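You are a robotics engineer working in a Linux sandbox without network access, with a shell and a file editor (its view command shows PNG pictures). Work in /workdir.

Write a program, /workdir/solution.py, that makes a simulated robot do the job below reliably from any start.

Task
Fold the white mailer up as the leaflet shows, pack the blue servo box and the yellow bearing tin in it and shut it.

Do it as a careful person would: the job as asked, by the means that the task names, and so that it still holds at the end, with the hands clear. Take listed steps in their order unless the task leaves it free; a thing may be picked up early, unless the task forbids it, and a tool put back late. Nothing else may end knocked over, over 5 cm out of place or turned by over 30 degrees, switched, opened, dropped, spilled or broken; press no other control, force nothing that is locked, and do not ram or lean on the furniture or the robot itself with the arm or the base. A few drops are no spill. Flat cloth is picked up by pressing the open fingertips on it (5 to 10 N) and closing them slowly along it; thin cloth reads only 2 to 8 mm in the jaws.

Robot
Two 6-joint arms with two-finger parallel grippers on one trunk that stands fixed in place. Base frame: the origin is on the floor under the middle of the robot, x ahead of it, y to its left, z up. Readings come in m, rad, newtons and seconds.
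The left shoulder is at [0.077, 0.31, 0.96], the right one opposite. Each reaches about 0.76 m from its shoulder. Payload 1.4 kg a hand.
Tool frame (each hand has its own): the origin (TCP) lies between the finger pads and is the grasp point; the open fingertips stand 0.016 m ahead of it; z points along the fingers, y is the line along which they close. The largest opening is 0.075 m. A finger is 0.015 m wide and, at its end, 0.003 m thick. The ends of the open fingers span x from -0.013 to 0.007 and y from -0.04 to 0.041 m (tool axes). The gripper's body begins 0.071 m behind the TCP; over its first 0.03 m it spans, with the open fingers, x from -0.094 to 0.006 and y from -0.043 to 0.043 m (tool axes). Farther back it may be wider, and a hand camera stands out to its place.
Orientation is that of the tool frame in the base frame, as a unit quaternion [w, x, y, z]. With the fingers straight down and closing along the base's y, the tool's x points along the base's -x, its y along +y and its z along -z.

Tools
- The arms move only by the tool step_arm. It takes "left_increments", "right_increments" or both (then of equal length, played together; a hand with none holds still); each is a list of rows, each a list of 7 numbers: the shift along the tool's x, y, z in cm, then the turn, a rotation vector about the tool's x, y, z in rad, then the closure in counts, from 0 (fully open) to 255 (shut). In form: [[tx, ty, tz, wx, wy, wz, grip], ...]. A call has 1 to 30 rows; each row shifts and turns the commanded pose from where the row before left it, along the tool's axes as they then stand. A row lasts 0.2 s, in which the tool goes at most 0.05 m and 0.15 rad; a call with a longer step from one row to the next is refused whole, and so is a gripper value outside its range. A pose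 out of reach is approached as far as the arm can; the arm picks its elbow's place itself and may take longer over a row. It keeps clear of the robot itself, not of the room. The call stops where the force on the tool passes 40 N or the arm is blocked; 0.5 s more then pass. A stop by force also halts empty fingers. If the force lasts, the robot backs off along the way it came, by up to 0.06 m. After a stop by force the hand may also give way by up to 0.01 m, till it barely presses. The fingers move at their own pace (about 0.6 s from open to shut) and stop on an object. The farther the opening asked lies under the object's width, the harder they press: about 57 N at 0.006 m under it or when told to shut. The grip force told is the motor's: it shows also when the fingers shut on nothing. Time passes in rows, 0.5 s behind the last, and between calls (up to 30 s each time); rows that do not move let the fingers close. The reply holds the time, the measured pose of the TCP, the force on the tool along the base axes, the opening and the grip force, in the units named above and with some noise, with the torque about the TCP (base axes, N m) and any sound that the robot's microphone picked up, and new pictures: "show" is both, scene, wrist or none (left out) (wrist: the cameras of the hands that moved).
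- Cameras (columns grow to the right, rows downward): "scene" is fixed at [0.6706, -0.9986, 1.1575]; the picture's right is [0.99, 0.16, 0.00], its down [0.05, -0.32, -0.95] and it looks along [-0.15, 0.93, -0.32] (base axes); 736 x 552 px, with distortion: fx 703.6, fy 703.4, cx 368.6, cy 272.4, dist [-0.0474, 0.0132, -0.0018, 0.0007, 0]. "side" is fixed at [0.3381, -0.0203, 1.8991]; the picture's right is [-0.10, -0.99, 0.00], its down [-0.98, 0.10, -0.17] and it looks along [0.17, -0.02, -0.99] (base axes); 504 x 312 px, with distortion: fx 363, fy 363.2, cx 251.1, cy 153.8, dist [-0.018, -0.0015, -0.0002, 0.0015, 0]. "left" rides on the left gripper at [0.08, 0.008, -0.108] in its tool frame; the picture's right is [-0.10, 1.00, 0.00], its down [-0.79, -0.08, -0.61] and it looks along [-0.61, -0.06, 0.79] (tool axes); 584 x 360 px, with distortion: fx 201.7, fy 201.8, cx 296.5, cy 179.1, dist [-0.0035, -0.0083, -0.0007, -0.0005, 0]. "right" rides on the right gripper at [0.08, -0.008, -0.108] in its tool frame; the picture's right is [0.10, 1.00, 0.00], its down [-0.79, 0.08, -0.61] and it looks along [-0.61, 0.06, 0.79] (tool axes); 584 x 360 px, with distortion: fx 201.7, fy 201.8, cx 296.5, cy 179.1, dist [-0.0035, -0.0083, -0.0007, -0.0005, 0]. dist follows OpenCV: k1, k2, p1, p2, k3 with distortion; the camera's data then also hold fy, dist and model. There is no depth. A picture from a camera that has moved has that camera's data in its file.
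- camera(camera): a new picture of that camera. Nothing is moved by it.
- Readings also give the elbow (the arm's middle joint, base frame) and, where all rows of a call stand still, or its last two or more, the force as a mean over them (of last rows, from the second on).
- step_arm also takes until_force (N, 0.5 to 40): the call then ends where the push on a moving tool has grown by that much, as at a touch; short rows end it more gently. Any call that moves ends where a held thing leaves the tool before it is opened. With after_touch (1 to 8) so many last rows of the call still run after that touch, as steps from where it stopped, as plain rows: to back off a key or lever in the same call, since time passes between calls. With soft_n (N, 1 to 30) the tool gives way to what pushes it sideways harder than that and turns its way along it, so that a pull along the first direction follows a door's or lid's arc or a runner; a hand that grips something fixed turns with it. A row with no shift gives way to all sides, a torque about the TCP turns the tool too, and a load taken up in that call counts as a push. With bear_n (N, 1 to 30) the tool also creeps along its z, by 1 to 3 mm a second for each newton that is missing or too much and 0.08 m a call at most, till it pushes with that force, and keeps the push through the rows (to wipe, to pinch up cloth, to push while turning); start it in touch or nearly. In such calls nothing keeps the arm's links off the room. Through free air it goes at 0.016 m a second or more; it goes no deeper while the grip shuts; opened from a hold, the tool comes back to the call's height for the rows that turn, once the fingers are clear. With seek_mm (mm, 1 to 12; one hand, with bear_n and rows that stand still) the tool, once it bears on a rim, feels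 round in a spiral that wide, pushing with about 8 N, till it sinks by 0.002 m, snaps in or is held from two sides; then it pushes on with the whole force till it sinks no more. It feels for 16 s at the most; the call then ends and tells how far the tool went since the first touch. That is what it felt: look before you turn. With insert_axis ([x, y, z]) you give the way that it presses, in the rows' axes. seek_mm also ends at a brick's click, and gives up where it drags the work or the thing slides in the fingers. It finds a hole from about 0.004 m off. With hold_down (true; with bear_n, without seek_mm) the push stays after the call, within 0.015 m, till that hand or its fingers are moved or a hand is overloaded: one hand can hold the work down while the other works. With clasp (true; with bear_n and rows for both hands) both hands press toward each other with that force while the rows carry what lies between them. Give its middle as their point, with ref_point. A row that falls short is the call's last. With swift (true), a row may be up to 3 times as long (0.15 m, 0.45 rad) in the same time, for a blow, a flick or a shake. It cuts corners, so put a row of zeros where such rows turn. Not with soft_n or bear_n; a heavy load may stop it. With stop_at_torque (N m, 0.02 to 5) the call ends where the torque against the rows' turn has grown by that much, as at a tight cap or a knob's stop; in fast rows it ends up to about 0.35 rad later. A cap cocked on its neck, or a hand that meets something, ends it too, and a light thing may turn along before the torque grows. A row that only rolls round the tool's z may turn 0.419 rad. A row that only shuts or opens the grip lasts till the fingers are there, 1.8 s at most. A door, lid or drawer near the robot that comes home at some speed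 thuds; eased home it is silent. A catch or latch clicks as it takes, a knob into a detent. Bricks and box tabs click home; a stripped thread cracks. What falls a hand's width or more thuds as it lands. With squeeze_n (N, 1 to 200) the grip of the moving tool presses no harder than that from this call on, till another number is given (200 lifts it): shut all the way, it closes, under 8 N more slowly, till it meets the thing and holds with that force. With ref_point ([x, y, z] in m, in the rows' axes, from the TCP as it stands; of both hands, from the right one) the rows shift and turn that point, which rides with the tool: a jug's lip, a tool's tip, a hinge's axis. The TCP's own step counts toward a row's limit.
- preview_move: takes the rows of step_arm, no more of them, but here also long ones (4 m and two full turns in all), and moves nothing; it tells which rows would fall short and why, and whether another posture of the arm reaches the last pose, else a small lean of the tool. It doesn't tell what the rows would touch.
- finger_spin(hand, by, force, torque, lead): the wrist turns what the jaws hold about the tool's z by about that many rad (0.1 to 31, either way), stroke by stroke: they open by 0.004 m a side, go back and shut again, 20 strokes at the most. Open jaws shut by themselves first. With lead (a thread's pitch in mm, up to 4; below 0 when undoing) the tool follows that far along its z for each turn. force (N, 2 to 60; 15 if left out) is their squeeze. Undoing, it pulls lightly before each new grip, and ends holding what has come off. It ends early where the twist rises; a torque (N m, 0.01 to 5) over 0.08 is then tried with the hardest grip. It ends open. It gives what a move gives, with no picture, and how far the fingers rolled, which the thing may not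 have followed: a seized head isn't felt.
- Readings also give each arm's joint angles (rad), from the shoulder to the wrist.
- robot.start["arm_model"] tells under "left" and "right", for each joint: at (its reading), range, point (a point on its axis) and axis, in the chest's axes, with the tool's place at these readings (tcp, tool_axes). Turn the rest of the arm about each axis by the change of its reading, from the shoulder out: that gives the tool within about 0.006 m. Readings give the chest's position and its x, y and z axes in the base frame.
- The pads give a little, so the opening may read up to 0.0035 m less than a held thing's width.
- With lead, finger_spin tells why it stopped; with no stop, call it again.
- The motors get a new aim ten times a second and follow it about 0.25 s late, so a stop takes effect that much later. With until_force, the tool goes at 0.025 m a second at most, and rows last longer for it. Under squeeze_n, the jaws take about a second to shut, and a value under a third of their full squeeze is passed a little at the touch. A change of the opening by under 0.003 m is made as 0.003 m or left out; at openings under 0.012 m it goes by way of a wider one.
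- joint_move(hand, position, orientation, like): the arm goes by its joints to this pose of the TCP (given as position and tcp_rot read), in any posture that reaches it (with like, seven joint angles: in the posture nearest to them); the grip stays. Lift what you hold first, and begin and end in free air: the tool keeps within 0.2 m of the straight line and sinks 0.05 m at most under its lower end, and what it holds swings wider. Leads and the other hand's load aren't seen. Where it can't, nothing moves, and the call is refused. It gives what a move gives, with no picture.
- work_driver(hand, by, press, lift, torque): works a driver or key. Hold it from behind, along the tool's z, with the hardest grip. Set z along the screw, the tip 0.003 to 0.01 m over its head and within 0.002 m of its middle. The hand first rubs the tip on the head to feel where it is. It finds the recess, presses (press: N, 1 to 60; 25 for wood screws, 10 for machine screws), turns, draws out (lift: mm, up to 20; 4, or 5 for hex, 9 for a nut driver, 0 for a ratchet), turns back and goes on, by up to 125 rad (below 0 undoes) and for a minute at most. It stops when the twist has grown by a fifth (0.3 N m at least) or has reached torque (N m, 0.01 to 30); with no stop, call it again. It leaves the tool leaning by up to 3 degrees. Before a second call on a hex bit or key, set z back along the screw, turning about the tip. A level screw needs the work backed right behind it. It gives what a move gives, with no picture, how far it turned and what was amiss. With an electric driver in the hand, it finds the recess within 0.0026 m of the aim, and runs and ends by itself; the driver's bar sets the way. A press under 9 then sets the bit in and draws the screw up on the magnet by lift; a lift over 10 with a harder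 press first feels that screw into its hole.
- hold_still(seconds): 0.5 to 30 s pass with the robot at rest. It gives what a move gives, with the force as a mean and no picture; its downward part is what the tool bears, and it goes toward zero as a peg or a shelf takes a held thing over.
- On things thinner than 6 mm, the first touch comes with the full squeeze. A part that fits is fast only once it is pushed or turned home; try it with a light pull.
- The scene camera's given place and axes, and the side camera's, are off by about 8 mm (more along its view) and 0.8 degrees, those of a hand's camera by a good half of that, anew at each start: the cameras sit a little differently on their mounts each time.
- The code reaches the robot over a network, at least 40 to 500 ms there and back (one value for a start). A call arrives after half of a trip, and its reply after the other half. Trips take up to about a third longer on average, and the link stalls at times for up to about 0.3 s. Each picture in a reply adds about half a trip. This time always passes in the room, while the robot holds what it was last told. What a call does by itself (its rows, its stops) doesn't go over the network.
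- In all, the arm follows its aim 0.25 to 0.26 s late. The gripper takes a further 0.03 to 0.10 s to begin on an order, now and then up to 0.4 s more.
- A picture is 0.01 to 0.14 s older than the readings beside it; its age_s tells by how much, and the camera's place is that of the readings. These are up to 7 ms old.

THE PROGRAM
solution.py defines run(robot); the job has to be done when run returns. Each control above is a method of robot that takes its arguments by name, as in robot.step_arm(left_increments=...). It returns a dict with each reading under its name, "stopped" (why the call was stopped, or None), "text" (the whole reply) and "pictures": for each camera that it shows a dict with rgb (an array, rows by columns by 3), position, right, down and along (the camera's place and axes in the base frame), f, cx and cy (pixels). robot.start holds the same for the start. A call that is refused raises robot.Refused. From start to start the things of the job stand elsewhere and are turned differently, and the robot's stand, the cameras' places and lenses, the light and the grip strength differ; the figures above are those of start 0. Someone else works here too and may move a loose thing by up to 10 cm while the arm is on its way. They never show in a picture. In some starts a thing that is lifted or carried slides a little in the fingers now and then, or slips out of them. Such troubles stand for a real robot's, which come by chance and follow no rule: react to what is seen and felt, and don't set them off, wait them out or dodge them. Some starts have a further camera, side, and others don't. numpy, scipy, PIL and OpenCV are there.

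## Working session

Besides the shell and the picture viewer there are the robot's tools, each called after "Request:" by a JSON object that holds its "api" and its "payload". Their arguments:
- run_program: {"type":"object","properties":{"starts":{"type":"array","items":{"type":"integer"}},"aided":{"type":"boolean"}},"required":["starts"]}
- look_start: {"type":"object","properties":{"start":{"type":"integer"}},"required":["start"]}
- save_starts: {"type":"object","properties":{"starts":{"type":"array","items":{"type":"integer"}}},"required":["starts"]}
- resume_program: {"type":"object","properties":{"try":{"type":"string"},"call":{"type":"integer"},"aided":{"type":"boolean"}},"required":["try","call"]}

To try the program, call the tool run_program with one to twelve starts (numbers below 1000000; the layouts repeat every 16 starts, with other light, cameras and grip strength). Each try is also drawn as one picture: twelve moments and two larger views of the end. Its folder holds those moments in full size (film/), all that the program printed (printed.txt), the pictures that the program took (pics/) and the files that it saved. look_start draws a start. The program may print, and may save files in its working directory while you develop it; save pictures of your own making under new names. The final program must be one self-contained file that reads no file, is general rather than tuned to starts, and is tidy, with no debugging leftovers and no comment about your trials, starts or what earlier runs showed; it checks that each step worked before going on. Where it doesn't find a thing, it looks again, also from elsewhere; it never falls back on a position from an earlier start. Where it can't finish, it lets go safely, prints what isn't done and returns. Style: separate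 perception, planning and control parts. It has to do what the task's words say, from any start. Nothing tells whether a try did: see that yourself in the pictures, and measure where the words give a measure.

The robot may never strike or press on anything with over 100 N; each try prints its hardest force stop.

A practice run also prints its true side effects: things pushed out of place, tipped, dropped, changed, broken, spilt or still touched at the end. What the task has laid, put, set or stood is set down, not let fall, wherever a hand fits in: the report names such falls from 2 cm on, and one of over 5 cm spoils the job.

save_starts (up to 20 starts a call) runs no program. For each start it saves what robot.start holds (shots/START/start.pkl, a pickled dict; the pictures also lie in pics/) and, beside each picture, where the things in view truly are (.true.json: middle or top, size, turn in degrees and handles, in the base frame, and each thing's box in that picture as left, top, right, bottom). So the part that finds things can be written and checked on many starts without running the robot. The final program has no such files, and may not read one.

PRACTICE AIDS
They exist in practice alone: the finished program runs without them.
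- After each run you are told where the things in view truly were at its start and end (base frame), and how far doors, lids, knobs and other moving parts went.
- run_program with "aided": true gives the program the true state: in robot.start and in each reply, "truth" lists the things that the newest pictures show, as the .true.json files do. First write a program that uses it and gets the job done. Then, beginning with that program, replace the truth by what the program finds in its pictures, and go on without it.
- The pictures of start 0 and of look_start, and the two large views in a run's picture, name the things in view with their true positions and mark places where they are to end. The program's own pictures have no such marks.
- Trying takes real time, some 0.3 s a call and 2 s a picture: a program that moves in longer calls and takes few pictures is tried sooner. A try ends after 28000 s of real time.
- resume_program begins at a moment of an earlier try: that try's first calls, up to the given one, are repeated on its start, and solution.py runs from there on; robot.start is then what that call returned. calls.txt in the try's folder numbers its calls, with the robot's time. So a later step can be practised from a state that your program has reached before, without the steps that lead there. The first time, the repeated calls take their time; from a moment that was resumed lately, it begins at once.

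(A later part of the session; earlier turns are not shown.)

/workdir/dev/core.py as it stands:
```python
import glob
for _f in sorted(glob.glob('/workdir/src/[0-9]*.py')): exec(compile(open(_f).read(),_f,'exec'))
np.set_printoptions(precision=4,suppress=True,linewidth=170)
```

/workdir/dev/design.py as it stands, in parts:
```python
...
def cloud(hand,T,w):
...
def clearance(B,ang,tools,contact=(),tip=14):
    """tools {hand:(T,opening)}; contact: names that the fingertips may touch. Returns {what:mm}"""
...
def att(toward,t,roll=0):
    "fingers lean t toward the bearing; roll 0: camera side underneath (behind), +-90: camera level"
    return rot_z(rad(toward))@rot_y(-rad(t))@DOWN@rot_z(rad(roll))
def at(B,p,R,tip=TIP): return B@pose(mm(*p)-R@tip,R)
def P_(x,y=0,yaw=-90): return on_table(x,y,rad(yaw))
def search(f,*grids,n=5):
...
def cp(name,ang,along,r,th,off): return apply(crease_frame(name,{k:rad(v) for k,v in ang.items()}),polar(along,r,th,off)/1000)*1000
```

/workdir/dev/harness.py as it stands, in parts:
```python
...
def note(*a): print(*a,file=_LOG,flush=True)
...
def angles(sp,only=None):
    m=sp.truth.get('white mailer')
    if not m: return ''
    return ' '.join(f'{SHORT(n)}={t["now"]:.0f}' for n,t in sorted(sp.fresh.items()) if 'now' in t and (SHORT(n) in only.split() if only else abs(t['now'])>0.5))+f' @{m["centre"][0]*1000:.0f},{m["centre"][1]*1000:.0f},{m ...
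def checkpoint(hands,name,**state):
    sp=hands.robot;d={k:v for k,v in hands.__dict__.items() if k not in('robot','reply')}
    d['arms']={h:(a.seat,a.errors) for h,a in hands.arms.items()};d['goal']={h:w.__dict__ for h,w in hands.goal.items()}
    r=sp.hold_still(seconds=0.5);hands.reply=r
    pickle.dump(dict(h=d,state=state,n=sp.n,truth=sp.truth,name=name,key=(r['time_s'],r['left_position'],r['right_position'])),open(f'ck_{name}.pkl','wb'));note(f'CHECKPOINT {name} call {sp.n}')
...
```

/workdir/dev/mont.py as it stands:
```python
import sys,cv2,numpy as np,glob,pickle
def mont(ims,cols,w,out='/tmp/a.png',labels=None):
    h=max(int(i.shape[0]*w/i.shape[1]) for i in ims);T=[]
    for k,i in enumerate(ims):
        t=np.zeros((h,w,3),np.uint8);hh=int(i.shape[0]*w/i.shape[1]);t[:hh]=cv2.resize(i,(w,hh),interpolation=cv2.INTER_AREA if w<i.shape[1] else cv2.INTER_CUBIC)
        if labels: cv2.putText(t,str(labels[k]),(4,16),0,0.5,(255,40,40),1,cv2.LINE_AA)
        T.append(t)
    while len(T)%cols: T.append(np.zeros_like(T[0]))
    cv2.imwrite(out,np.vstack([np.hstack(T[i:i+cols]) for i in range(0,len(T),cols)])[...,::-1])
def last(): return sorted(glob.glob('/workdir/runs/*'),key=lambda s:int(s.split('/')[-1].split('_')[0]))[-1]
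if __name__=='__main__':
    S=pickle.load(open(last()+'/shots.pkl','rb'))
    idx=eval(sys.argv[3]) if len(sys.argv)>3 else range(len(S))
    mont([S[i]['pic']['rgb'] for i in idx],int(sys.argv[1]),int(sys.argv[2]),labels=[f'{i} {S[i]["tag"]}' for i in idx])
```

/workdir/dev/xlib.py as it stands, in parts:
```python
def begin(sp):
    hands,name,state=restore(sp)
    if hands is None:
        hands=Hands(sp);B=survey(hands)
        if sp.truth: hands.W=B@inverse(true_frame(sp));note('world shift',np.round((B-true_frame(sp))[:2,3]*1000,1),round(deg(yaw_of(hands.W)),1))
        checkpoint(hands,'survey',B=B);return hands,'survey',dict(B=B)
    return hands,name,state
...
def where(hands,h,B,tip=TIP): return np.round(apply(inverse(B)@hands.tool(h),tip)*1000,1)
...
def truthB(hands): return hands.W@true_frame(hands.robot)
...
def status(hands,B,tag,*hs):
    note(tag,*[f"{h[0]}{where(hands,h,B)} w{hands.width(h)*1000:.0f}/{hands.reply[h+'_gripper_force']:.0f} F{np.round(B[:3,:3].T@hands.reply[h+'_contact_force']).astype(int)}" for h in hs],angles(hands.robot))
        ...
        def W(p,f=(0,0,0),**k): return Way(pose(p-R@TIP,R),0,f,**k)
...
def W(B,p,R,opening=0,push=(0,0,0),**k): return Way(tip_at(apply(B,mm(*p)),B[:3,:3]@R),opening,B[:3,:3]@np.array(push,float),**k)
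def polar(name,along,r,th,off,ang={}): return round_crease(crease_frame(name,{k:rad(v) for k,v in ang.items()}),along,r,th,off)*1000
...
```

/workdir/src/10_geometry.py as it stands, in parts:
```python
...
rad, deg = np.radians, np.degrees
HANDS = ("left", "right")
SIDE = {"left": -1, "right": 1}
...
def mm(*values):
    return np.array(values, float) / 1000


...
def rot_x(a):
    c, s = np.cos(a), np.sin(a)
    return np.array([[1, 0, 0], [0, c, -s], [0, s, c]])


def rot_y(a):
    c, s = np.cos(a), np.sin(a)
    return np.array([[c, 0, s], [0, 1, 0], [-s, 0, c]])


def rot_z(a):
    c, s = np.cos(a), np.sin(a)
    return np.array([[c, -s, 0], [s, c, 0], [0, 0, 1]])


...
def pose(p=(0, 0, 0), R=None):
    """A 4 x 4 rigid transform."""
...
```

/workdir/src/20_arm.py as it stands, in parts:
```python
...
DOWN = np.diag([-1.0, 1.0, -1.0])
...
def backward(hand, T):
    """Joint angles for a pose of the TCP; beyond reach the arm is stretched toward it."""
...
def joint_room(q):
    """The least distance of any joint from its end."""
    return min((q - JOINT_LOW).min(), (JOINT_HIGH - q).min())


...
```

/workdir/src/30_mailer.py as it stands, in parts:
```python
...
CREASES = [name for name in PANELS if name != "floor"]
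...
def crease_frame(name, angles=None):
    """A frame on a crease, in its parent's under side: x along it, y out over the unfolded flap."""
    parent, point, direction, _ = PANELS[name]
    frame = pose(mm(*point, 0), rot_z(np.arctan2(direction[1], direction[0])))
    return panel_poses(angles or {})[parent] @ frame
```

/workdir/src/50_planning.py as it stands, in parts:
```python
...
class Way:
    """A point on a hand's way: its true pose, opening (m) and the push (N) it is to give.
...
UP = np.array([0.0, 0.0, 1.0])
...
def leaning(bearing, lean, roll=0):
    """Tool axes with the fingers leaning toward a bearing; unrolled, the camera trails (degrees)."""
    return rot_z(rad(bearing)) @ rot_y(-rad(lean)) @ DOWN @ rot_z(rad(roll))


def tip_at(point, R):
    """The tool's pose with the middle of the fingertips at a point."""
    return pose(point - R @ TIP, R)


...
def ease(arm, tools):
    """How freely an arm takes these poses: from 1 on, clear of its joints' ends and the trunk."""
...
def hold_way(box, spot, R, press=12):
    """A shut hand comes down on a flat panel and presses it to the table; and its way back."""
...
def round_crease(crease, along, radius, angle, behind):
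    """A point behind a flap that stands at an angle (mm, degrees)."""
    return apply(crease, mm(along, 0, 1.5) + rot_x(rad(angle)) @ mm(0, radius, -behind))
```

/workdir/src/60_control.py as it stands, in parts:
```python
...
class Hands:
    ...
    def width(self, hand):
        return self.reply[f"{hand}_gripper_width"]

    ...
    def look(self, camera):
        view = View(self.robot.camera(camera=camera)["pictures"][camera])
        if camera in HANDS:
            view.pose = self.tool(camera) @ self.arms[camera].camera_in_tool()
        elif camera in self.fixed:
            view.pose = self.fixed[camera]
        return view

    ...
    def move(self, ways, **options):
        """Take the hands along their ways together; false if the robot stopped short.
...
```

View /tmp/a.png

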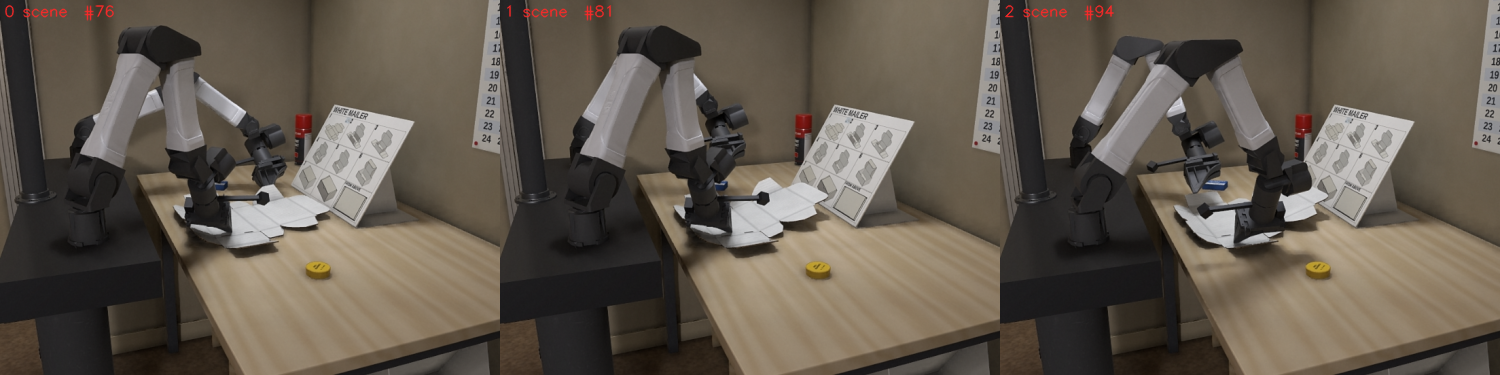

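```bash
cd /workdir; cat > dev/x.py <<'E'
def main(sp):
    hands,name,S=begin(sp);B=truthB(hands)
    on,off=hold_way(B,(70,-5),leaning(150,38,-90),14)
    def P(th,x,o,lean,f=1.2,fx=0,b=None,**k):
        return W(B,polar('back wall',x,124,th,o),leaning(10-10*min(th/60,1) if b is None else b,lean,-85),0,f*rot_x(rad(th))@UP+[fx,0,0],**{'step':.012,**k})
    R=leaning(10,52,-85);only='BW L LLW ROW LBE'
    def st(t):
        p=where(hands,'left',B);note(t,p,round(deg(np.arctan2(p[2]-1.5,p[1]-56.5))),angles(sp,only))
    hands.move({'left':[W(B,(-165,180,70),R),W(B,(-160,180,30),R),W(B,(-155,180,10),R,step=.008),W(B,(-155,180,10),R,rest=1)],'right':on})
    hands.move({'left':W(B,(-102,180,10),R,0,(1,0,0),step=.008)});st('in')
    hands.move({'left':[P(12,-98,0,56,fx=1),P(30,-96,0,65,fx=1),P(46,-96,0,68,fx=1)]});st('up')
    sp.hold_still(seconds=2)
    hands.move({'left':[P(25,-100,0,65,0),P(7,-105,0,58,0)]});st('down')
    hands.move({'left':[P(7,-65,0,58,0,fx=.5)]});st('in')
    for th,x,o,l in((20,-60,6,68),(45,-60,8,70),(70,-60,8,65),(90,-60,8,60),(108,-60,8,60)):
        hands.move({'left':P(th,x,o,l)});st(th)
    hands.look('scene')
    sp.hold_still(seconds=3)
    hands.move({'left':[P(th,-60,8,60,0,step=.025) for th in(90,70,50)]});st('back')
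    on2,off2=hold_way(B,(145,-20),leaning(172,33,90),15)
    hands.move({'right':off});hands.move({'right':on2});status(hands,B,'held','right')
    checkpoint(hands,'b105',B=B)
    for th in(70,90,110,130,142,148):
        hands.move({'left':P(th,-60,8,60)});st(th)
    hands.look('scene')
    sp.hold_still(seconds=8)
    hands.move({'left':[P(th,-60,8,60,0,step=.025) for th in(130,110,90,70)]});st('back')
    hands.look('scene');note(angles(sp))
    checkpoint(hands,'b140',B=B)
E
dev/mk dev/x.py
```

```text
(no output)
```

Request:
{"api": "resume_program", "payload": {"try": "032_start2", "call": 69, "aided": true}}

```text
start 2: the program ran to its end; ended at 259 s after 30 calls; force stops 0; side effects: parcel right side is still touched; picture: runs/034_start2/film.png
truly, at the start (base frame, m): white mailer middle [0.41, 0.05, 0.741], turned -77.0 degrees; blue servo box middle [0.467, 0.336, 0.75], turned -33.0 degrees; white mailer inside top [0.414, 0.051, 0.743], turned -77.0 degrees; yellow bearing tin middle [0.488, -0.346, 0.748], turned 44.0 degrees; white mailer right front ear middle [0.354, -0.086, 0.741], turned to -0.0 degrees (shut 90.0, open 0.0); white mailer right outer wall middle [0.438, -0.075, 0.741], turned to -0.0 degrees (shut 90.0, open 0.0); white mailer right wall top middle [0.445, -0.107, 0.741], turned to 0.0 degrees (shut 90.0, open 0.0); white mailer right inner wall middle [0.453, -0.138, 0.741], turned to 0.0 degrees (shut 90.0, open 0.0); white mailer front wall middle [0.326, 0.031, 0.741], turned to 0.0 degrees (shut 90.0, open 0.0); white mailer right back ear middle [0.519, -0.048, 0.741], turned to 0.0 degrees (shut 90.0, open 0.0); white mailer back wall middle [0.494, 0.069, 0.741], turned to -0.0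 degrees (shut 90.0, open 0.0); white mailer left front ear middle [0.301, 0.148, 0.741], turned to -0.0 degrees (shut 90.0, open 0.0); white mailer left outer wall middle [0.381, 0.175, 0.741], turned to -0.0 degrees (shut 90.0, open 0.0); white mailer right lid wing middle [0.601, -0.018, 0.741], turned to 0.0 degrees (shut 90.0, open 0.0); white mailer left inner wall middle [0.367, 0.238, 0.741], turned to 0.0 degrees (shut 90.0, open 0.0); white mailer left wall top middle [0.374, 0.207, 0.741], turned to 0.0 degrees (shut 90.0, open 0.0)
truly, at the end (base frame, m): white mailer middle [0.397, 0.005, 0.742], turned -87.0 degrees; blue servo box middle [0.467, 0.336, 0.75], turned -33.0 degrees; white mailer inside top [0.401, 0.005, 0.743], turned -87.0 degrees; yellow bearing tin middle [0.488, -0.346, 0.748], turned 44.0 degrees; white mailer right wall top middle [0.407, -0.156, 0.741], turned to 0.6 degrees (shut 90.0, open 0.0); white mailer right outer wall middle [0.405, -0.123, 0.741], turned to -0.1 degrees (shut 90.0, open 0.0); white mailer right inner wall middle [0.409, -0.186, 0.752], turned to 21.2 degrees (shut 90.0, open 0.0); white mailer left lid wing middle [0.455, 0.115, 0.856], turned to 26.4 degrees (shut 90.0, open 0.0); white mailer right front ear middle [0.322, -0.12, 0.753], turned to 0.8 degrees (shut 90.0, open 0.0); white mailer lid middle [0.47, 0.009, 0.854], turned to 1.4 degrees (shut 90.0, open 0.0); white mailer right back ear middle [0.466, -0.111, 0.769], turned to -0.9 degrees (shut 90.0, open 0.0); white mailer tuck flap middle [0.481, 0.01, 0.934], turned to 0.2 degrees (shut 90.0, open 0.0); white mailer left back ear middle [0.451, 0.128, 0.769], turned to -0.9 degrees (shut 90.0, open 0.0); white mailer back wall middle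 [0.458, 0.008, 0.771], turned to 80.8 degrees (shut 90.0, open 0.0); white mailer right lid wing middle [0.477, -0.099, 0.855], turned to 0.1 degrees (shut 90.0, open 0.0); white mailer front wall middle [0.314, 0.0, 0.753], turned to 22.9 degrees (shut 90.0, open 0.0)
truly, parts that move: white mailer right front ear turns from 90 (shut) to 0 (open) degrees: -0 at the start, -0 to 0.8 on the way, 0.8 at the end; white mailer right outer wall turns from 90 (shut) to 0 (open) degrees: -0 at the start, -0.1 to 2.2 on the way, -0.1 at the end; white mailer right wall top turns from 90 (shut) to 0 (open) degrees: 0 at the start, -0.5 to 0.6 on the way, 0.6 at the end; white mailer right inner wall turns from 90 (shut) to 0 (open) degrees: 0 at the start, 0 to 21.2 on the way, 21.2 at the end; white mailer front wall turns from 90 (shut) to 0 (open) degrees: 0 at the start, 0 to 22.9 on the way, 22.9 at the end; white mailer right back ear turns from 90 (shut) to 0 (open) degrees: 0 at the start, -6.7 to 0.3 on the way, -0.9 at the end; white mailer back wall turns from 90 (shut) to 0 (open) degrees: -0 at the start, -0 to 111 on the way, 80.8 at the end; white mailer left front ear turns from 90 (shut) to 0 (open) degrees: -0 at the start, -0 to 0.1 on the way, 0.1 at the end
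```

```bash
cd /workdir; dev/lg 170; python3 dev/mont.py 3 500
```

```text
resumed /workdir/runs/032_start2/ck_scored.pkl 0.0008
in [-105.4 178.6 8.2] 3 BW=0 LBE=0 LLW=46 L=-0 ROW=0 @397,6,-86
up [-99.2 145.6 81.1] 42 BW=36 LBE=0 LLW=42 L=8 ROW=1 @398,6,-86 tilt 1
down [-106.4 180.8 20.3] 9 BW=15 LBE=0 LLW=26 L=1 ROW=1 @398,6,-86
in [-73. 182. 15.6] 6 BW=15 LBE=0 LLW=53 L=1 ROW=1 @399,5,-87
20 [-64.4 176.9 36. ] 16 BW=24 LBE=0 LLW=43 L=2 ROW=1 @401,4,-88
45 [-66.5 154.1 72.5] 36 BW=42 LBE=0 LLW=34 L=6 ROW=1 @401,4,-88 tilt 1
70 [-66.3 106.8 103.9] 64 BW=70 LBE=0 LLW=26 L=6 ROW=2 @401,4,-88 tilt 2
90 [-62.3 66.5 120.5] 85 BW=90 LBE=0 LLW=26 L=6 ROW=1 @401,4,-88
108 [-61.7 28.6 117.5] 104 BW=108 LBE=0 LLW=26 L=6 ROW=1 @401,4,-88
back [-62.7 141.8 91.3] 46 BW=60 LBE=0 LLW=26 L=1 ROW=1 @401,4,-88
held r[143.1 -23.4 3.9] w0/18 F[-1 0 16] BW=60 FW=23 LLW=27 L=1 RIW=21 @401,4,-88
CHECKPOINT b105 call 88
70 [-61.2 103.9 112.9] 67 BW=75 LBE=0 LLW=26 L=1 ROW=2 @401,4,-88 tilt 2
90 [-60.1 63.6 122.7] 87 BW=93 LBE=0 LLW=26 L=2 ROW=2 @400,4,-88 tilt 2
110 [-62.1 22.3 119.5] 106 BW=111 LBE=0 LLW=26 L=4 ROW=2 @398,5,-87 tilt 2
130 [-60.7 -15.3 101.3] 126 LBE=0 LLW=26 L=5 ROW=-0 @398,5,-87
142 [-60.4 -30.6 87.1] 135 LBE=-1 LLW=26 L=9 ROW=-0 @398,5,-87
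148 [-60.3 -37. 78.9] 140 LBE=-4 LLW=26 L=12 ROW=-0 @398,5,-87
back [-61. 107.9 118.2] 66 BW=81 LBE=-1 LLW=26 L=1 ROW=-0 @397,5,-87
BW=81 FW=23 LBE=-1 LLW=26 L=1 RBE=-1 RFE=1 RIW=21 RWT=1 @397,5,-87
CHECKPOINT b140 call 99
calls 99 real 60
```

View /tmp/a.png

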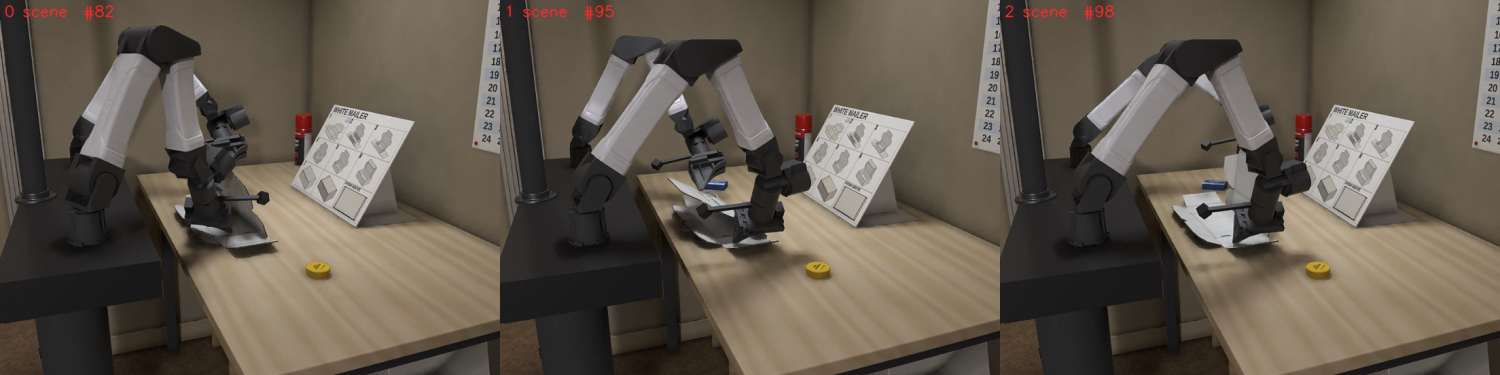

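```bash
cd /workdir/dev; cat > d4.py <<'E'
from design import *
Bs=[P_(.38),P_(.42)]
A={'back wall':81,'left lid wing':26,'left inner wall':21,'right inner wall':21}
print('holder')
def f(b,l,r,x,y):
    for B in Bs:
        for th in(140,90): yield clearance(B,{**A,'front wall':th},{'right':(at(B,(x,y,7),att(b,l,r)),0)},['floor'])
search(f,range(135,196,15),(15,25,35,45),range(-90,181,45),(45,),(20,),n=8)
print('pusher')
def pp(th,x):
    return cp('front wall',{},-x,np.interp(th,(23,50,90),(52,48,48)),th,np.interp(th,(23,50,90),(14,11,8)))
def f(b,l,r,x):
    for B in Bs:
        for th in(23,50,90,115,140):
            yield clearance(B,{**A,'front wall':th},{'left':(at(B,pp(th,x),att(b,l,r)),0)},['front wall'],tip=25)
search(f,range(0,91,15),(15,25,35,45),range(-135,181,45),(-45,),n=10)
E
time python3 d4.py
```

```text
holder
3 (150, 15, -45, 45, 20) r:tuck flap 3, r:front wall 4, r:lid 9, r:table 19
2 (135, 15, -45, 45, 20) r:tuck flap 2, r:front wall 6, r:lid 13, r:table 19
2 (150, 25, -45, 45, 20) r:front wall 2, r:lid 15, r:right front ear 16, r:table 17
1 (150, 25, 135, 45, 20) r:right lid wing 1, r:front wall 3, r:right front ear 3, r:right back ear 4
0 (165, 15, -45, 45, 20) r:tuck flap 0, r:right lid wing 1, r:front wall 1, r:lid 7
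0 (165, 25, -45, 45, 20) r:front wall -0, r:tuck flap 9, r:lid 10, r:right lid wing 13
-1 (180, 35, -45, 45, 20) r:front wall -1, r:tuck flap -0, r:lid 3, r:right front ear 5
-1 (180, 45, -45, 45, 20) r:right front ear -1, r:front wall -1, r:right lid wing 5, r:lid 7
pusher
14 (90, 15, 90, -45) l:front wall 14
13 (75, 15, 90, -45) l:front wall 13, l:shelf 16
12 (60, 15, 45, -45) l:front wall 12
12 (45, 15, 45, -45) l:front wall 12
12 (60, 25, 45, -45) l:front wall 12, l:shelf 18
11 (30, 15, 45, -45) l:front wall 11
11 (30, 15, 0, -45) l:front wall 11, l:lid 22, l:tuck flap 23, l:shelf 23
10 (15, 15, 0, -45) l:front wall 10, l:tuck flap 20
10 (45, 25, 45, -45) l:front wall 10, l:shelf 25
10 (0, 15, 0, -45) l:front wall 10, l:tuck flap 16
real	0m23.865s
user	0m23.962s
sys	0m0.056s
```

```bash
cd /workdir/dev; cat > d4.py <<'E'
from design import *
Bs=[P_(.38),P_(.42)]
A={'back wall':81,'front wall':81,'left lid wing':26,'left inner wall':21,'right inner wall':21}
print('holder for front wall')
def f(b,l,r,x,y):
    for B in Bs:
        for th in(140,90): yield clearance(B,{**A,'front wall':th},{'right':(at(B,(x,y,7),att(b,l,r)),0)},['floor'])
search(f,range(135,166,15),(20,27,34),(-75,-60,-45,-30),(45,65),(28,36),n=4)
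def H(B): return (at(B,(60,30,7),att(150,27,-60)),0)
print('front pusher')
def pp(th,x):
    return cp('front wall',{},-x,np.interp(th,(23,50,90),(52,48,48)),th,np.interp(th,(23,50,90),(14,11,8)))
def f(b,l,r,x):
    for B in Bs:
        for th in(140,23,50,90,115):
            yield {k:v for k,v in clearance(B,{**A,'front wall':th},{'left':(at(B,pp(th,x),att(b,l,r)),0),'right':H(B)},['front wall'],tip=25).items() if k[0]!='r'}
search(f,range(15,91,15),(20,30),range(-90,136,45),(-35,-55),n=5)
for n,al in(('left front ear',-90),('left back ear',90)):
    print(n)
    def f(b,l,r,b2):
        for B in Bs:
            for th in(140,0,35,70,105):
                yield {k:v for k,v in clearance(B,{**A,n:th},{'left':(at(B,cp(n,A,al,40,th,8),att(b+(b2-b)*min(th/100,1),l,r)),0),'right':H(B)},[n],tip=22).items() if k[0]!='r'}
    s=1 if 'front' in n else -1
    search(f,s*np.array((0,20,40)),(25,40,55),range(-90,181,90),(-20,0,20),n=6)
E
time python3 d4.py
```

```text
holder for front wall
8 (135, 27, -45, 45, 36) r:lid 8, r:front wall 9, r:right lid wing 12, r:back wall 15
8 (135, 27, -45, 65, 36) r:right lid wing 8, r:front wall 9, r:lid 10, r:right front ear 13
7 (150, 27, -45, 45, 28) r:front wall 7, r:lid 9, r:table 16, r:tuck flap 16
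7 (150, 27, -45, 65, 28) r:front wall 7, r:right lid wing 9, r:lid 9, r:right front ear 11
front pusher
8 (30, 30, 45, -55) l:front wall 8, hands 9, l:shelf 12, l:left front ear 22
6 (15, 30, 45, -55) l:front wall 6, l:shelf 8, hands 17, l:left front ear 18
5 (15, 30, 45, -35) hands 5, l:front wall 6, l:shelf 8
2 (15, 30, 0, -55) hands 2, l:front wall 6, l:left front ear 18
2 (30, 30, 0, -55) hands 2, l:front wall 6, l:shelf 11, l:left front ear 16
left front ear
13 (np.int64(20), 40, 0, 0) l:left front ear 13, l:front wall 20, l:left lid wing 24
13 (np.int64(40), 40, 0, 0) l:left front ear 13, l:front wall 20, l:shelf 23, l:left lid wing 24
11 (np.int64(0), 40, 0, 0) l:left front ear 11, l:front wall 20, l:left lid wing 24
11 (np.int64(0), 25, 180, 0) l:left front ear 11, l:reach 14, l:front wall 21, l:left lid wing 22
10 (np.int64(0), 40, 180, 0) l:left inner wall 10, l:left front ear 11, l:front wall 20, l:table 23
9 (np.int64(0), 40, 0, 20) l:left front ear 9, l:front wall 10
left back ear
-1 (np.int64(0), 40, 180, 0) l:left lid wing -1, l:left inner wall 10, l:left back ear 11, l:lid 19
-1 (np.int64(-20), 40, 180, 0) l:left lid wing -1, l:left inner wall 9, l:left back ear 13, l:lid 19
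-1 (np.int64(0), 40, -90, 20) l:left lid wing -1, l:lid 6, l:left back ear 10, l:back wall 11
-1 (np.int64(-20), 40, -90, 20) l:left lid wing -1, l:lid 6, l:left back ear 10, l:back wall 11
-1 (np.int64(0), 55, -90, 20) l:left lid wing -1, l:left back ear 10, l:back wall 12, l:left inner wall 14
-1 (np.int64(0), 55, -90, -20) l:left lid wing -1, l:lid -1, l:back wall -1, l:left back ear 3
real	1m30.238s
user	1m30.310s
sys	0m0.068s
```

```bash
cd /workdir/dev; cat > d4.py <<'E'
from design import *
Bs=[P_(.40)]
A={'back wall':81,'front wall':81,'left lid wing':28,'left inner wall':21,'right inner wall':21}
def H(B): return (at(B,(60,30,7),att(145,27,-50)),0)
n='left back ear'
print(H(Bs[0])[0][:3,3],joint_room(backward('right',H(Bs[0])[0])))
def one(th,al,b,l,r,rr=42):
    for B in Bs: yield {k:v for k,v in clearance(B,{**A,n:th},{'left':(at(B,cp(n,A,al,rr,th,8),att(b,l,r)),0),'right':H(B)},[n],tip=22).items() if k[0]!='r' and n not in k}
for th in(-15,35,70,105,140):
    print(th)
    search(lambda *g:one(th,*g),(82,92),(-15,0,15,30,45),(30,47,62),(-135,-90,-45,180),n=5)
E
time python3 d4.py
```

```text
[ 0.4258 -0.066   0.7613] 0.8638692476563228
-15
32 (92, -15, 47, -90) 
28 (92, 0, 47, -90) 
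25 (92, -15, 47, -45) 
24 (82, -15, 47, -45) l:left outer wall 24
23 (82, -15, 47, -90) l:left outer wall 23
35
23 (92, 45, 47, -90) l:left lid wing 23
22 (92, 30, 47, -90) l:left lid wing 22
22 (82, 45, 30, -135) l:left lid wing 22, l:left inner wall 22, l:left outer wall 23
21 (92, 15, 47, -90) l:left lid wing 21
20 (92, 45, 30, -135) l:left lid wing 20
70
25 (92, 45, 47, -90) l:left lid wing 25
21 (82, 45, 47, -90) l:left inner wall 21, l:left lid wing 25
17 (82, 0, 30, 180) l:left lid wing 17, l:left inner wall 20
17 (82, 30, 47, -90) l:left lid wing 17, l:left inner wall 21
17 (92, 30, 47, -90) l:left lid wing 17
105
15 (92, 45, 62, -45) l:left lid wing 15, l:table 18
13 (92, 30, 62, -90) l:left inner wall 13, l:left lid wing 19
11 (82, 45, 47, -90) l:left lid wing 11, l:left front ear 13, l:left inner wall 22
11 (92, 45, 47, -90) l:left lid wing 11, l:left front ear 20
10 (82, 45, 30, -135) l:left lid wing 10, l:reach 17, l:left front ear 20, l:front wall 24
140
7 (92, 45, 62, -90) l:left front ear 7, l:left lid wing 8, l:left inner wall 16
4 (82, 45, 62, -90) l:left front ear 4, l:left inner wall 7, l:left lid wing 10, l:left outer wall 19
3 (92, 45, 47, -135) l:reach 3, l:left inner wall 8, l:left lid wing 13, l:left front ear 14
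1 (82, 45, 30, -135) l:left lid wing 1, l:reach 8, l:lid 25, l:left front ear 25
-1 (92, 15, 47, -135) l:left lid wing -1, l:left inner wall 2, l:table 16, l:back wall 16
real	0m21.657s
user	0m21.738s
sys	0m0.044s
```

```bash
cd /workdir; cat >> dev/xlib.py <<'E'
def ang(sp): return {k:sp.truth['white mailer '+k]['now'] for k in CREASES if 'white mailer '+k in sp.truth}
def sweep(B,n,A,al,th,r,off,att,f=0,rad_f=0,**k):
    C=crease_frame(n,{k:rad(v) for k,v in A.items()})
    return W(B,round_crease(C,al,r,th,off)*1000,leaning(*att),0,C[:3,:3]@rot_x(rad(th))@[0,-rad_f,f],**{'step':.012,**k})
def seen(hands,h,B,n,A,tag,only):
    p=where(hands,h,B@crease_frame(n,{k:rad(v) for k,v in A.items()}));note(tag,'al%.0f r%.0f th%.0f'%(p[0],np.hypot(p[1],p[2]-1.5),deg(np.arctan2(p[2]-1.5,p[1]))%360),angles(hands.robot,only))
def up(w,d=.05,v=UP,**k): return Way(pose(d*np.asarray(v))@w.tool,w.opening,**k)
E
cat > dev/x.py <<'E'
def main(sp):
    hands,name,S=begin(sp);B=truthB(hands);A=ang(sp);L='left'
    hands.move({'right':[up(hands.goal['right'],.01,step=.008),up(hands.goal['right'],.08)],L:W(B,(-190,120,120),leaning(0,55,-85),step=.025)})
    on,off=hold_way(B,(55,32),leaning(145,27,-48),15)
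    n='front wall';at=(30,28,45);path=[sweep(B,n,A,55,th,r,o,at,f,rf) for th,r,o,f,rf in((23,72,10,0,0),(23,56,12,1,1.5),(40,50,12,2,1.5),(60,48,10,2.3,.5),(90,48,8,2.5,0),(115,48,8,2.5,0),(135,48,8,2.5,0),(143,48,8,4,0))]
    hands.move({L:[W(B,(-190,-60,120),leaning(10,35,0)),up(path[0],.07),up(path[0],.02),path[0]],'right':on});status(hands,B,'on',*HANDS)
    for w in path[1:]: hands.move({L:w});seen(hands,L,B,n,A,'fw','FW BW')
    hands.look('scene');sp.hold_still(seconds=6)
    hands.move({L:[sweep(B,n,A,55,th,48,8,at,step=.025) for th in(110,80,65)]});seen(hands,L,B,n,A,'back','FW BW')
    hands.move({L:up(hands.goal[L],.06)})
    checkpoint(hands,'front',B=B);B=truthB(hands);A=ang(sp)
    n='left front ear';path=[sweep(B,n,A,-92,th,40,8,(20-20*min(th/100,1),40,0),f) for th,f in((-20,0),(10,.8),(40,.8),(70,.8),(100,.8),(125,.8),(145,1.5))]
    hands.move({L:[up(path[0],.06),path[0]]})
    for w in path[1:]: hands.move({L:w});seen(hands,L,B,n,A,'ear','FW LFE')
    hands.look('scene');sp.hold_still(seconds=4)
    hands.move({L:[sweep(B,n,A,-92,th,42,8,(0,40,0),step=.025) for th in(110,70)]});seen(hands,L,B,n,A,'back','FW LFE')
    n='left back ear';path=[sweep(B,n,A,92,th,42,8,(b,l,-88),f) for th,b,l,f in((-25,0,50,0),(10,5,50,.8),(40,25,50,.8),(70,40,52,.8),(100,45,56,.8),(125,45,58,.8),(145,45,58,1.5))]
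    out=-B[:3,0]
    hands.move({L:[W(B,(-170,0,90),leaning(0,45,-45)),up(up(path[0],.045,out),.03),up(path[0],.03,out),path[0]]})
    for w in path[1:]: hands.move({L:w});seen(hands,L,B,n,A,'ear','BW LBE LLW L')
    hands.look('scene');sp.hold_still(seconds=4)
    hands.move({L:[sweep(B,n,A,92,th,42,8,(40,52,-88),step=.025) for th in(110,70)]+[W(B,(-180,-20,100),leaning(20,45,-60))]});note(angles(sp))
    checkpoint(hands,'lears',B=B)
E
dev/mk dev/x.py
```

```text
(no output)
```

Request:
{"api": "resume_program", "payload": {"try": "034_start2", "call": 99, "aided": true}}

```text
start 2: the program ran to its end; ended at 301 s after 25 calls; force stops 0; side effects: parcel is still touched; picture: runs/035_start2/film.png
truly, at the start (base frame, m): white mailer middle [0.41, 0.05, 0.741], turned -77.0 degrees; blue servo box middle [0.467, 0.336, 0.75], turned -33.0 degrees; white mailer inside top [0.414, 0.051, 0.743], turned -77.0 degrees; yellow bearing tin middle [0.488, -0.346, 0.748], turned 44.0 degrees; white mailer right front ear middle [0.354, -0.086, 0.741], turned to -0.0 degrees (shut 90.0, open 0.0); white mailer right outer wall middle [0.438, -0.075, 0.741], turned to -0.0 degrees (shut 90.0, open 0.0); white mailer right wall top middle [0.445, -0.107, 0.741], turned to 0.0 degrees (shut 90.0, open 0.0); white mailer right inner wall middle [0.453, -0.138, 0.741], turned to 0.0 degrees (shut 90.0, open 0.0); white mailer front wall middle [0.326, 0.031, 0.741], turned to 0.0 degrees (shut 90.0, open 0.0); white mailer right back ear middle [0.519, -0.048, 0.741], turned to 0.0 degrees (shut 90.0, open 0.0); white mailer back wall middle [0.494, 0.069, 0.741], turned to -0.0 degrees (shut 90.0, open 0.0); white mailer left front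 ear middle [0.301, 0.148, 0.741], turned to -0.0 degrees (shut 90.0, open 0.0); white mailer left outer wall middle [0.381, 0.175, 0.741], turned to -0.0 degrees (shut 90.0, open 0.0); white mailer right lid wing middle [0.601, -0.018, 0.741], turned to 0.0 degrees (shut 90.0, open 0.0); white mailer left inner wall middle [0.367, 0.238, 0.741], turned to 0.0 degrees (shut 90.0, open 0.0); white mailer left wall top middle [0.374, 0.207, 0.741], turned to 0.0 degrees (shut 90.0, open 0.0)
truly, at the end (base frame, m): white mailer middle [0.431, 0.006, 0.741], turned -106.0 degrees; blue servo box middle [0.467, 0.336, 0.75], turned -33.0 degrees; white mailer inside top [0.435, 0.005, 0.743], turned -106.0 degrees; yellow bearing tin middle [0.488, -0.346, 0.748], turned 44.0 degrees; white mailer left front ear middle [0.382, 0.145, 0.746], turned to -0.6 degrees (shut 90.0, open 0.0); white mailer right outer wall middle [0.397, -0.117, 0.742], turned to 0.6 degrees (shut 90.0, open 0.0); white mailer right back ear middle [0.46, -0.126, 0.769], turned to -0.9 degrees (shut 90.0, open 0.0); white mailer back wall middle [0.492, -0.011, 0.77], turned to 77.0 degrees (shut 90.0, open 0.0); white mailer left outer wall middle [0.466, 0.13, 0.742], turned to 0.1 degrees (shut 90.0, open 0.0); white mailer right wall top middle [0.388, -0.149, 0.742], turned to 0.6 degrees (shut 90.0, open 0.0); white mailer left wall top middle [0.475, 0.161, 0.742], turned to -0.4 degrees (shut 90.0, open 0.0); white mailer left inner wall middle [0.483, 0.191, 0.752], turned to 20.5 degrees (shut 90.0, open 0.0); white mailer right front ear middle [0.318, -0.086, 0.747], turned to 0.8 degrees (shut 90.0, open 0.0); white mailer right lid wing middle [0.481, -0.12, 0.853], turned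 to 0.1 degrees (shut 90.0, open 0.0); white mailer front wall middle [0.349, 0.029, 0.746], turned to 9.8 degrees (shut 90.0, open 0.0); white mailer right inner wall middle [0.38, -0.178, 0.753], turned to 21.2 degrees (shut 90.0, open 0.0)
truly, parts that move: white mailer right front ear turns from 90 (shut) to 0 (open) degrees: -0 at the start, -0 to 0.8 on the way, 0.8 at the end; white mailer right outer wall turns from 90 (shut) to 0 (open) degrees: -0 at the start, -0.1 to 2.2 on the way, 0.6 at the end; white mailer right wall top turns from 90 (shut) to 0 (open) degrees: 0 at the start, -0.5 to 0.6 on the way, 0.6 at the end; white mailer right inner wall turns from 90 (shut) to 0 (open) degrees: 0 at the start, 0 to 21.2 on the way, 21.2 at the end; white mailer front wall turns from 90 (shut) to 0 (open) degrees: 0 at the start, 0 to 46.2 on the way, 9.8 at the end; white mailer right back ear turns from 90 (shut) to 0 (open) degrees: 0 at the start, -6.7 to 0.3 on the way, -0.9 at the end; white mailer back wall turns from 90 (shut) to 0 (open) degrees: -0 at the start, -0 to 111 on the way, 77 at the end; white mailer left front ear turns from 90 (shut) to 0 (open) degrees: -0 at the start, -0.6 to 0.1 on the way, -0.6 at the end
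```

```bash
cd /workdir; dev/lg 170; python3 dev/mont.py 3 500
```

```text
resumed /workdir/runs/034_start2/ck_b140.pkl 0.0005
on l[-56.5 -128. 21.2] w0/0 F[0 0 2] r[54.3 26.9 6.4] w0/19 F[0 0 20] BW=80 FW=23 L=1 RBE=-1 RFE=1 RIW=21 RWT=1 @397,4,-87
fw al55 r59 th11 BW=80 FW=18 @397,4,-87
fw al58 r54 th24 BW=80 FW=29 @399,5,-88
fw al63 r50 th43 BW=80 FW=41 @403,6,-90
fw al74 r41 th65 BW=78 FW=46 @412,10,-96
fw al80 r34 th78 BW=78 FW=40 @420,10,-100
fw al85 r21 th83 BW=77 FW=26 @427,8,-104
fw al88 r14 th94 BW=77 FW=19 @431,7,-105
back al56 r51 th55 BW=77 FW=24 @431,6,-106
CHECKPOINT front call 114
ear al-90 r43 th12 FW=10 LFE=-1 @431,6,-106
ear al-91 r44 th38 FW=10 LFE=-1 @431,6,-106
ear al-93 r43 th64 FW=10 LFE=-1 @431,6,-106
ear al-95 r42 th91 FW=10 LFE=-1 @431,6,-106
ear al-95 r43 th118 FW=10 LFE=-1 @431,6,-106
ear al-98 r40 th139 FW=10 LFE=-1 @431,6,-106
back al-93 r42 th61 FW=10 LFE=-1 @431,6,-106
Traceback (most recent call last):
 File "solution.py", line 920, in run
 try: main(sp)
 ~~~~^^^^
 File "solution.py", line 999, in main
 hands.move({L:[W(B,(-170,0,90),leaning(0,45,-45)),up(up(path[0],.045,out),.03),up(path[0],.03,out),path[0]]})
 ~~~~~~~~~~^^^^^^^^^^^^^^^^^^^^^^^^^^^^^^^^^^^^^^^^^^^^^^^^^^^^^^^^^^^^^^^^^^^^^^^^^^^^^^^^^^^^^^^^^^^^^^^^^^^
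 File "solution.py", line 786, in move
 raise Unfinished(f"the {hand} hand cannot reach {np.round(point.tool[:3, 3], 3)}")
<run_path>.Unfinished: the left hand cannot reach [0.496 0.161 0.816]

calls 124 real 37
```

```bash
cd /workdir/dev; cat > d4.py <<'E'
from design import *
Bs=[P_(.385)]
A={'back wall':81,'left lid wing':26,'left inner wall':21,'right inner wall':21}
def pp(th,x): return cp('front wall',{},-x,np.interp(th,(23,50,80),(58,52,49)),th,np.interp(th,(23,50,80),(16,12,7)))
import itertools
def ok(c,m=4): return min(c.values())>=m
HS=[];PS=[]
for g in itertools.product((135,150,165),(25,35,42),(-75,-50,-25),(20,35),(20,30)):
    b,l,r,x,y=g;T=at(Bs[0],(x,y,7),att(b,l,r));c=clearance(Bs[0],{**A,'front wall':138},{'right':(T,0)},['floor'])
    if ok(c,2): HS.append((g,min(c.values()),cKDTree(cloud('right',T,0)[0])))
for g in itertools.product((15,30,45,60),(25,35,42),(-45,0,30,60,90),(-25,-40)):
    b,l,r,x=g;m=99;P=[]
    for th in(23,140,60,100):
        T=at(Bs[0],pp(th,x),att(b,l,r));m=min(m,min(clearance(Bs[0],{**A,'front wall':th},{'left':(T,0)},['front wall'],tip=25).values()));P.append(cloud('left',T,0)[0])
        if m<2: break
    else: PS.append((g,m,np.vstack(P)))
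print(len(HS),len(PS))
out=[(round(min(mh,mp,d)),round(d),gh,round(mh),gp,round(mp)) for gh,mh,t in HS for gp,mp,P in PS for d in[t.query(P,distance_upper_bound=.06)[0].min()*1000-12]]
for lever in(45,60,75):
    for o in sorted([o for o in out if o[2][3]-o[4][3]==lever],reverse=True)[:4]: print(lever,o)
E
time python3 d4.py
```

```text
12 32
45 (-10, -10, (150, 35, -25, 20, 30), 4, (30, 42, 30, -25), 8)
45 (-10, -10, (150, 35, -25, 20, 30), 4, (15, 42, 30, -25), 6)
45 (-10, -10, (150, 35, -25, 20, 30), 4, (15, 35, 30, -25), 7)
45 (-11, -11, (165, 35, -25, 20, 20), 3, (60, 25, 60, -25), 13)
60 (1, 1, (165, 35, -25, 35, 20), 3, (15, 42, 30, -25), 6)
60 (1, 1, (165, 35, -25, 35, 20), 3, (15, 42, 0, -25), 3)
60 (1, 1, (165, 35, -25, 20, 20), 3, (15, 42, 30, -40), 6)
60 (1, 1, (165, 35, -25, 20, 20), 3, (15, 42, 0, -40), 3)
75 (3, 15, (165, 35, -25, 35, 20), 3, (15, 42, 30, -40), 6)
75 (3, 15, (165, 35, -25, 35, 20), 3, (15, 42, 0, -40), 3)
75 (3, 11, (165, 35, -25, 35, 20), 3, (30, 42, 0, -40), 8)
75 (3, 10, (165, 35, -25, 35, 20), 3, (30, 42, 30, -40), 8)
real	0m10.983s
user	0m10.911s
sys	0m0.112s
```

```bash
cd /workdir; python3 - <<'E'
s=open('dev/x.py').read()
a=s.index("    on,off=hold_way");b=s.index("    hands.move({L:[W(B,(-190,-60")
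s=s[:a]+'''    on,off=hold_way(B,(35,20),leaning(165,35,-25),18)
    n='front wall';at=(28,42,20);path=[sweep(B,n,A,40,th,r,o,at,f) for th,r,o,f in((12,74,8,0),(23,55,14,.5),(38,52,13,1.5),(55,50,10,2),(75,49,7,2.3),(95,49,7,2.4),(115,49,7,2.4),(132,49,7,2.4),(140,49,7,4))]
'''+s[b:]
s=s.replace("sweep(B,n,A,55,th,48,8,at","sweep(B,n,A,40,th,49,7,at").replace("(-190,-60,120),leaning(10,35,0))","(-170,-60,120),leaning(10,35,0))")
open('dev/x.py','w').write(s)
E
dev/mk dev/x.py
```

```text
(no output)
```

Request:
{"api": "resume_program", "payload": {"try": "034_start2", "call": 99, "aided": true}}

```text
start 2: the program ran to its end; ended at 321 s after 36 calls; force stops 0; side effects: parcel is still touched; picture: runs/036_start2/film.png
truly, at the start (base frame, m): white mailer middle [0.41, 0.05, 0.741], turned -77.0 degrees; blue servo box middle [0.467, 0.336, 0.75], turned -33.0 degrees; white mailer inside top [0.414, 0.051, 0.743], turned -77.0 degrees; yellow bearing tin middle [0.488, -0.346, 0.748], turned 44.0 degrees; white mailer right front ear middle [0.354, -0.086, 0.741], turned to -0.0 degrees (shut 90.0, open 0.0); white mailer right outer wall middle [0.438, -0.075, 0.741], turned to -0.0 degrees (shut 90.0, open 0.0); white mailer right wall top middle [0.445, -0.107, 0.741], turned to 0.0 degrees (shut 90.0, open 0.0); white mailer right inner wall middle [0.453, -0.138, 0.741], turned to 0.0 degrees (shut 90.0, open 0.0); white mailer front wall middle [0.326, 0.031, 0.741], turned to 0.0 degrees (shut 90.0, open 0.0); white mailer right back ear middle [0.519, -0.048, 0.741], turned to 0.0 degrees (shut 90.0, open 0.0); white mailer back wall middle [0.494, 0.069, 0.741], turned to -0.0 degrees (shut 90.0, open 0.0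); white mailer left front ear middle [0.301, 0.148, 0.741], turned to -0.0 degrees (shut 90.0, open 0.0); white mailer left outer wall middle [0.381, 0.175, 0.741], turned to -0.0 degrees (shut 90.0, open 0.0); white mailer right lid wing middle [0.601, -0.018, 0.741], turned to 0.0 degrees (shut 90.0, open 0.0); white mailer left inner wall middle [0.367, 0.238, 0.741], turned to 0.0 degrees (shut 90.0, open 0.0); white mailer left wall top middle [0.374, 0.207, 0.741], turned to 0.0 degrees (shut 90.0, open 0.0)
truly, at the end (base frame, m): white mailer middle [0.397, 0.004, 0.741], turned -87.0 degrees; blue servo box middle [0.467, 0.336, 0.75], turned -33.0 degrees; white mailer inside top [0.401, 0.004, 0.743], turned -87.0 degrees; yellow bearing tin middle [0.488, -0.346, 0.748], turned 44.0 degrees; white mailer back wall middle [0.464, 0.008, 0.769], turned to 70.1 degrees (shut 90.0, open 0.0); white mailer right outer wall middle [0.404, -0.124, 0.742], turned to 0.0 degrees (shut 90.0, open 0.0); white mailer right back ear middle [0.47, -0.112, 0.768], turned to -0.9 degrees (shut 90.0, open 0.0); white mailer front wall middle [0.33, 0.001, 0.769], turned to 68.5 degrees (shut 90.0, open 0.0); white mailer left inner wall middle [0.387, 0.195, 0.751], turned to 20.5 degrees (shut 90.0, open 0.0); white mailer right front ear middle [0.337, -0.119, 0.768], turned to -0.2 degrees (shut 90.0, open 0.0); white mailer right wall top middle [0.406, -0.156, 0.742], turned to 0.6 degrees (shut 90.0, open 0.0); white mailer left wall top middle [0.389, 0.165, 0.742], turned to -0.4 degrees (shut 90.0, open 0.0); white mailer left front ear middle [0.348, 0.1, 0.777], turned to 82.0 degrees (shut 90.0, open 0.0); white mailer lid middle [0.492, 0.009, 0.849],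 turned to 0.4 degrees (shut 90.0, open 0.0); white mailer left outer wall middle [0.39, 0.132, 0.742], turned to 0.0 degrees (shut 90.0, open 0.0); white mailer left back ear middle [0.435, 0.107, 0.776], turned to 77.2 degrees (shut 90.0, open 0.0)
truly, parts that move: white mailer right front ear turns from 90 (shut) to 0 (open) degrees: -0 at the start, -0.2 to 0.8 on the way, -0.2 at the end; white mailer right outer wall turns from 90 (shut) to 0 (open) degrees: -0 at the start, -0.1 to 0.1 on the way, 0 at the end; white mailer right wall top turns from 90 (shut) to 0 (open) degrees: 0 at the start, 0 to 0.6 on the way, 0.6 at the end; white mailer right inner wall turns from 90 (shut) to 0 (open) degrees: 0 at the start, 0 to 21.2 on the way, 21.2 at the end; white mailer front wall turns from 90 (shut) to 0 (open) degrees: 0 at the start, 0 to 134.3 on the way, 68.5 at the end; white mailer right back ear turns from 90 (shut) to 0 (open) degrees: 0 at the start, -0.9 to 0 on the way, -0.9 at the end; white mailer back wall turns from 90 (shut) to 0 (open) degrees: -0 at the start, -0 to 84.3 on the way, 70.1 at the end; white mailer left front ear turns from 90 (shut) to 0 (open) degrees: -0 at the start, -0.2 to 142.3 on the way, 82 at the end
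```

```bash
cd /workdir; dev/lg 170; python3 dev/mont.py 3 500
```

```text
resumed /workdir/runs/034_start2/ck_b140.pkl 0.0005
on l[-42.4 -132.8 9.4] w0/0 F[1 1 1] r[35.1 14.2 6.8] w0/18 F[0 0 24] BW=80 FW=23 LBE=-1 L=1 RBE=-1 RFE=1 RIW=21 RWT=1 @397,4,-87
fw al40 r56 th11 BW=80 FW=23 @397,4,-87
fw al40 r55 th24 BW=80 FW=32 @397,4,-87
fw al41 r54 th37 BW=80 FW=44 @397,4,-87
fw al42 r53 th50 BW=80 FW=55 @397,4,-87
fw al41 r51 th69 BW=80 FW=73 @397,4,-87
fw al40 r48 th97 BW=80 FW=99 @397,4,-87
fw al40 r47 th118 BW=80 FW=123 @397,4,-87
fw al39 r47 th128 BW=80 FW=134 @397,4,-87
back al44 r50 th54 BW=80 FW=78 @397,4,-87
CHECKPOINT front call 114
ear al-92 r41 th2 FW=83 LFE=9 @397,4,-87
ear al-91 r43 th17 FW=89 LFE=16 @397,4,-87
ear al-90 r40 th48 FW=85 LFE=54 @397,4,-87
ear al-92 r39 th84 FW=78 LFE=94 @397,4,-87
ear al-94 r38 th112 FW=72 LFE=121 @397,4,-87
ear al-94 r36 th139 FW=69 LFE=142 @397,4,-87
back al-92 r44 th58 FW=68 LFE=82 @397,4,-87
ear al92 r42 th1 BW=83 LBE=11 LLW=26 @397,4,-87
ear al93 r44 th27 BW=84 LBE=36 LLW=26 @397,4,-87
ear al92 r43 th57 BW=84 LBE=66 LLW=26 @397,4,-87
ear al93 r43 th87 BW=83 LBE=95 LLW=26 @397,4,-87
ear al93 r43 th114 BW=73 LBE=116 LLW=26 @397,4,-87
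ear al97 r41 th138 BW=70 LBE=134 LLW=26 L=0 @397,4,-87
BW=70 FW=68 LBE=77 LFE=82 LIW=20 RBE=-1 RWT=1 @397,4,-87
CHECKPOINT lears call 135
calls 135 real 148
```

```bash
cd /workdir; cat >> dev/xlib.py <<'E'
def roll_way(B,h,y=-15,tilt=22):
    s=SIDE[h];C=B@crease_frame(h+' outer wall');out=[]
    def at(I,lean,gap,f=(0,0),t=tilt,**k):
        R=rot_x(rad(-lean))@rot_y(rad(t*s))@rot_z(np.pi*(s>0))@DOWN
        mid=mm(-s*y,*I)+rot_x(rad(-lean))@mm(0,gap/2,0)
        return Way(C@tip_at(mid,R),gap/1000,C[:3,:3]@np.r_[0,f],**{'step':.012,**k})
    def P(r,a): return np.array([r*np.cos(rad(a)),r*np.sin(rad(a))])
    enter=[at((145,70),50,0,t=0,step=.03),at((142,28),50,0,t=0,step=.03),at((138,9),50,0,t=0,step=.008)]
    rise=[at((105,9),50,0,(-.5,0),t=0,step=.008)]+[at(P(103,a)+[0,1.5],55,g,P(.8,a+90),t=t,step=.015) for a,g,t in((20,0,5),(40,0,10),(60,20,15),(80,45,20),(97,60,22))]
    over=[]
    for psi,oz in((130,38),(155,36),(180,35),(205,32),(230,27),(250,23)):
        I=np.array([-3.5,61])+P(41,psi)+P(3,psi-90);d=np.array([2.5,oz])-I
        over.append(at(I,min(55,deg(np.arctan2(-d[1],d[0]))),np.hypot(*d),P(1.2,psi+90)*[0,1] if psi>150 else P(1,psi+90),step=.008))
    home=at((-3.5,22),0,0,(0,-1),rest=5)
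    return enter,rise,over,home,[at((-3.5-15,22),0,30,rest=3),at((-3.5-15,85),0,30,step=.02)]
E
cat > dev/x.py <<'E'
def main(sp):
    hands,name,S=begin(sp);B=truthB(hands);L='left';C=B@crease_frame('left outer wall')
    enter,rise,over,home,off=roll_way(B,L)
    note([round(ease(hands.arms[L],[w]),1) for w in enter+rise+over+[home]+off])
    def st(t): note(t,where(hands,L,C),round(hands.width(L)*1000),hands.reply['left_gripper_force'],angles(sp,'LOW LWT LIW FW BW LFE LBE'))
    hands.move({L:enter},squeeze_n=200);st('enter')
    for k,w in enumerate(rise): hands.move({L:w});st('rise')
    checkpoint(hands,'risen',B=B)
    for k,w in enumerate(over):
        hands.move({L:w});st('over')
        if k in(1,3,5): hands.look('scene');hands.look('left')
    hands.move({L:home},squeeze_n=20);st('home');hands.look('left')
    hands.move({L:off});st('off');hands.look('left')
    checkpoint(hands,'lside',B=B)
E
dev/mk dev/x.py
```

```text
(no output)
```

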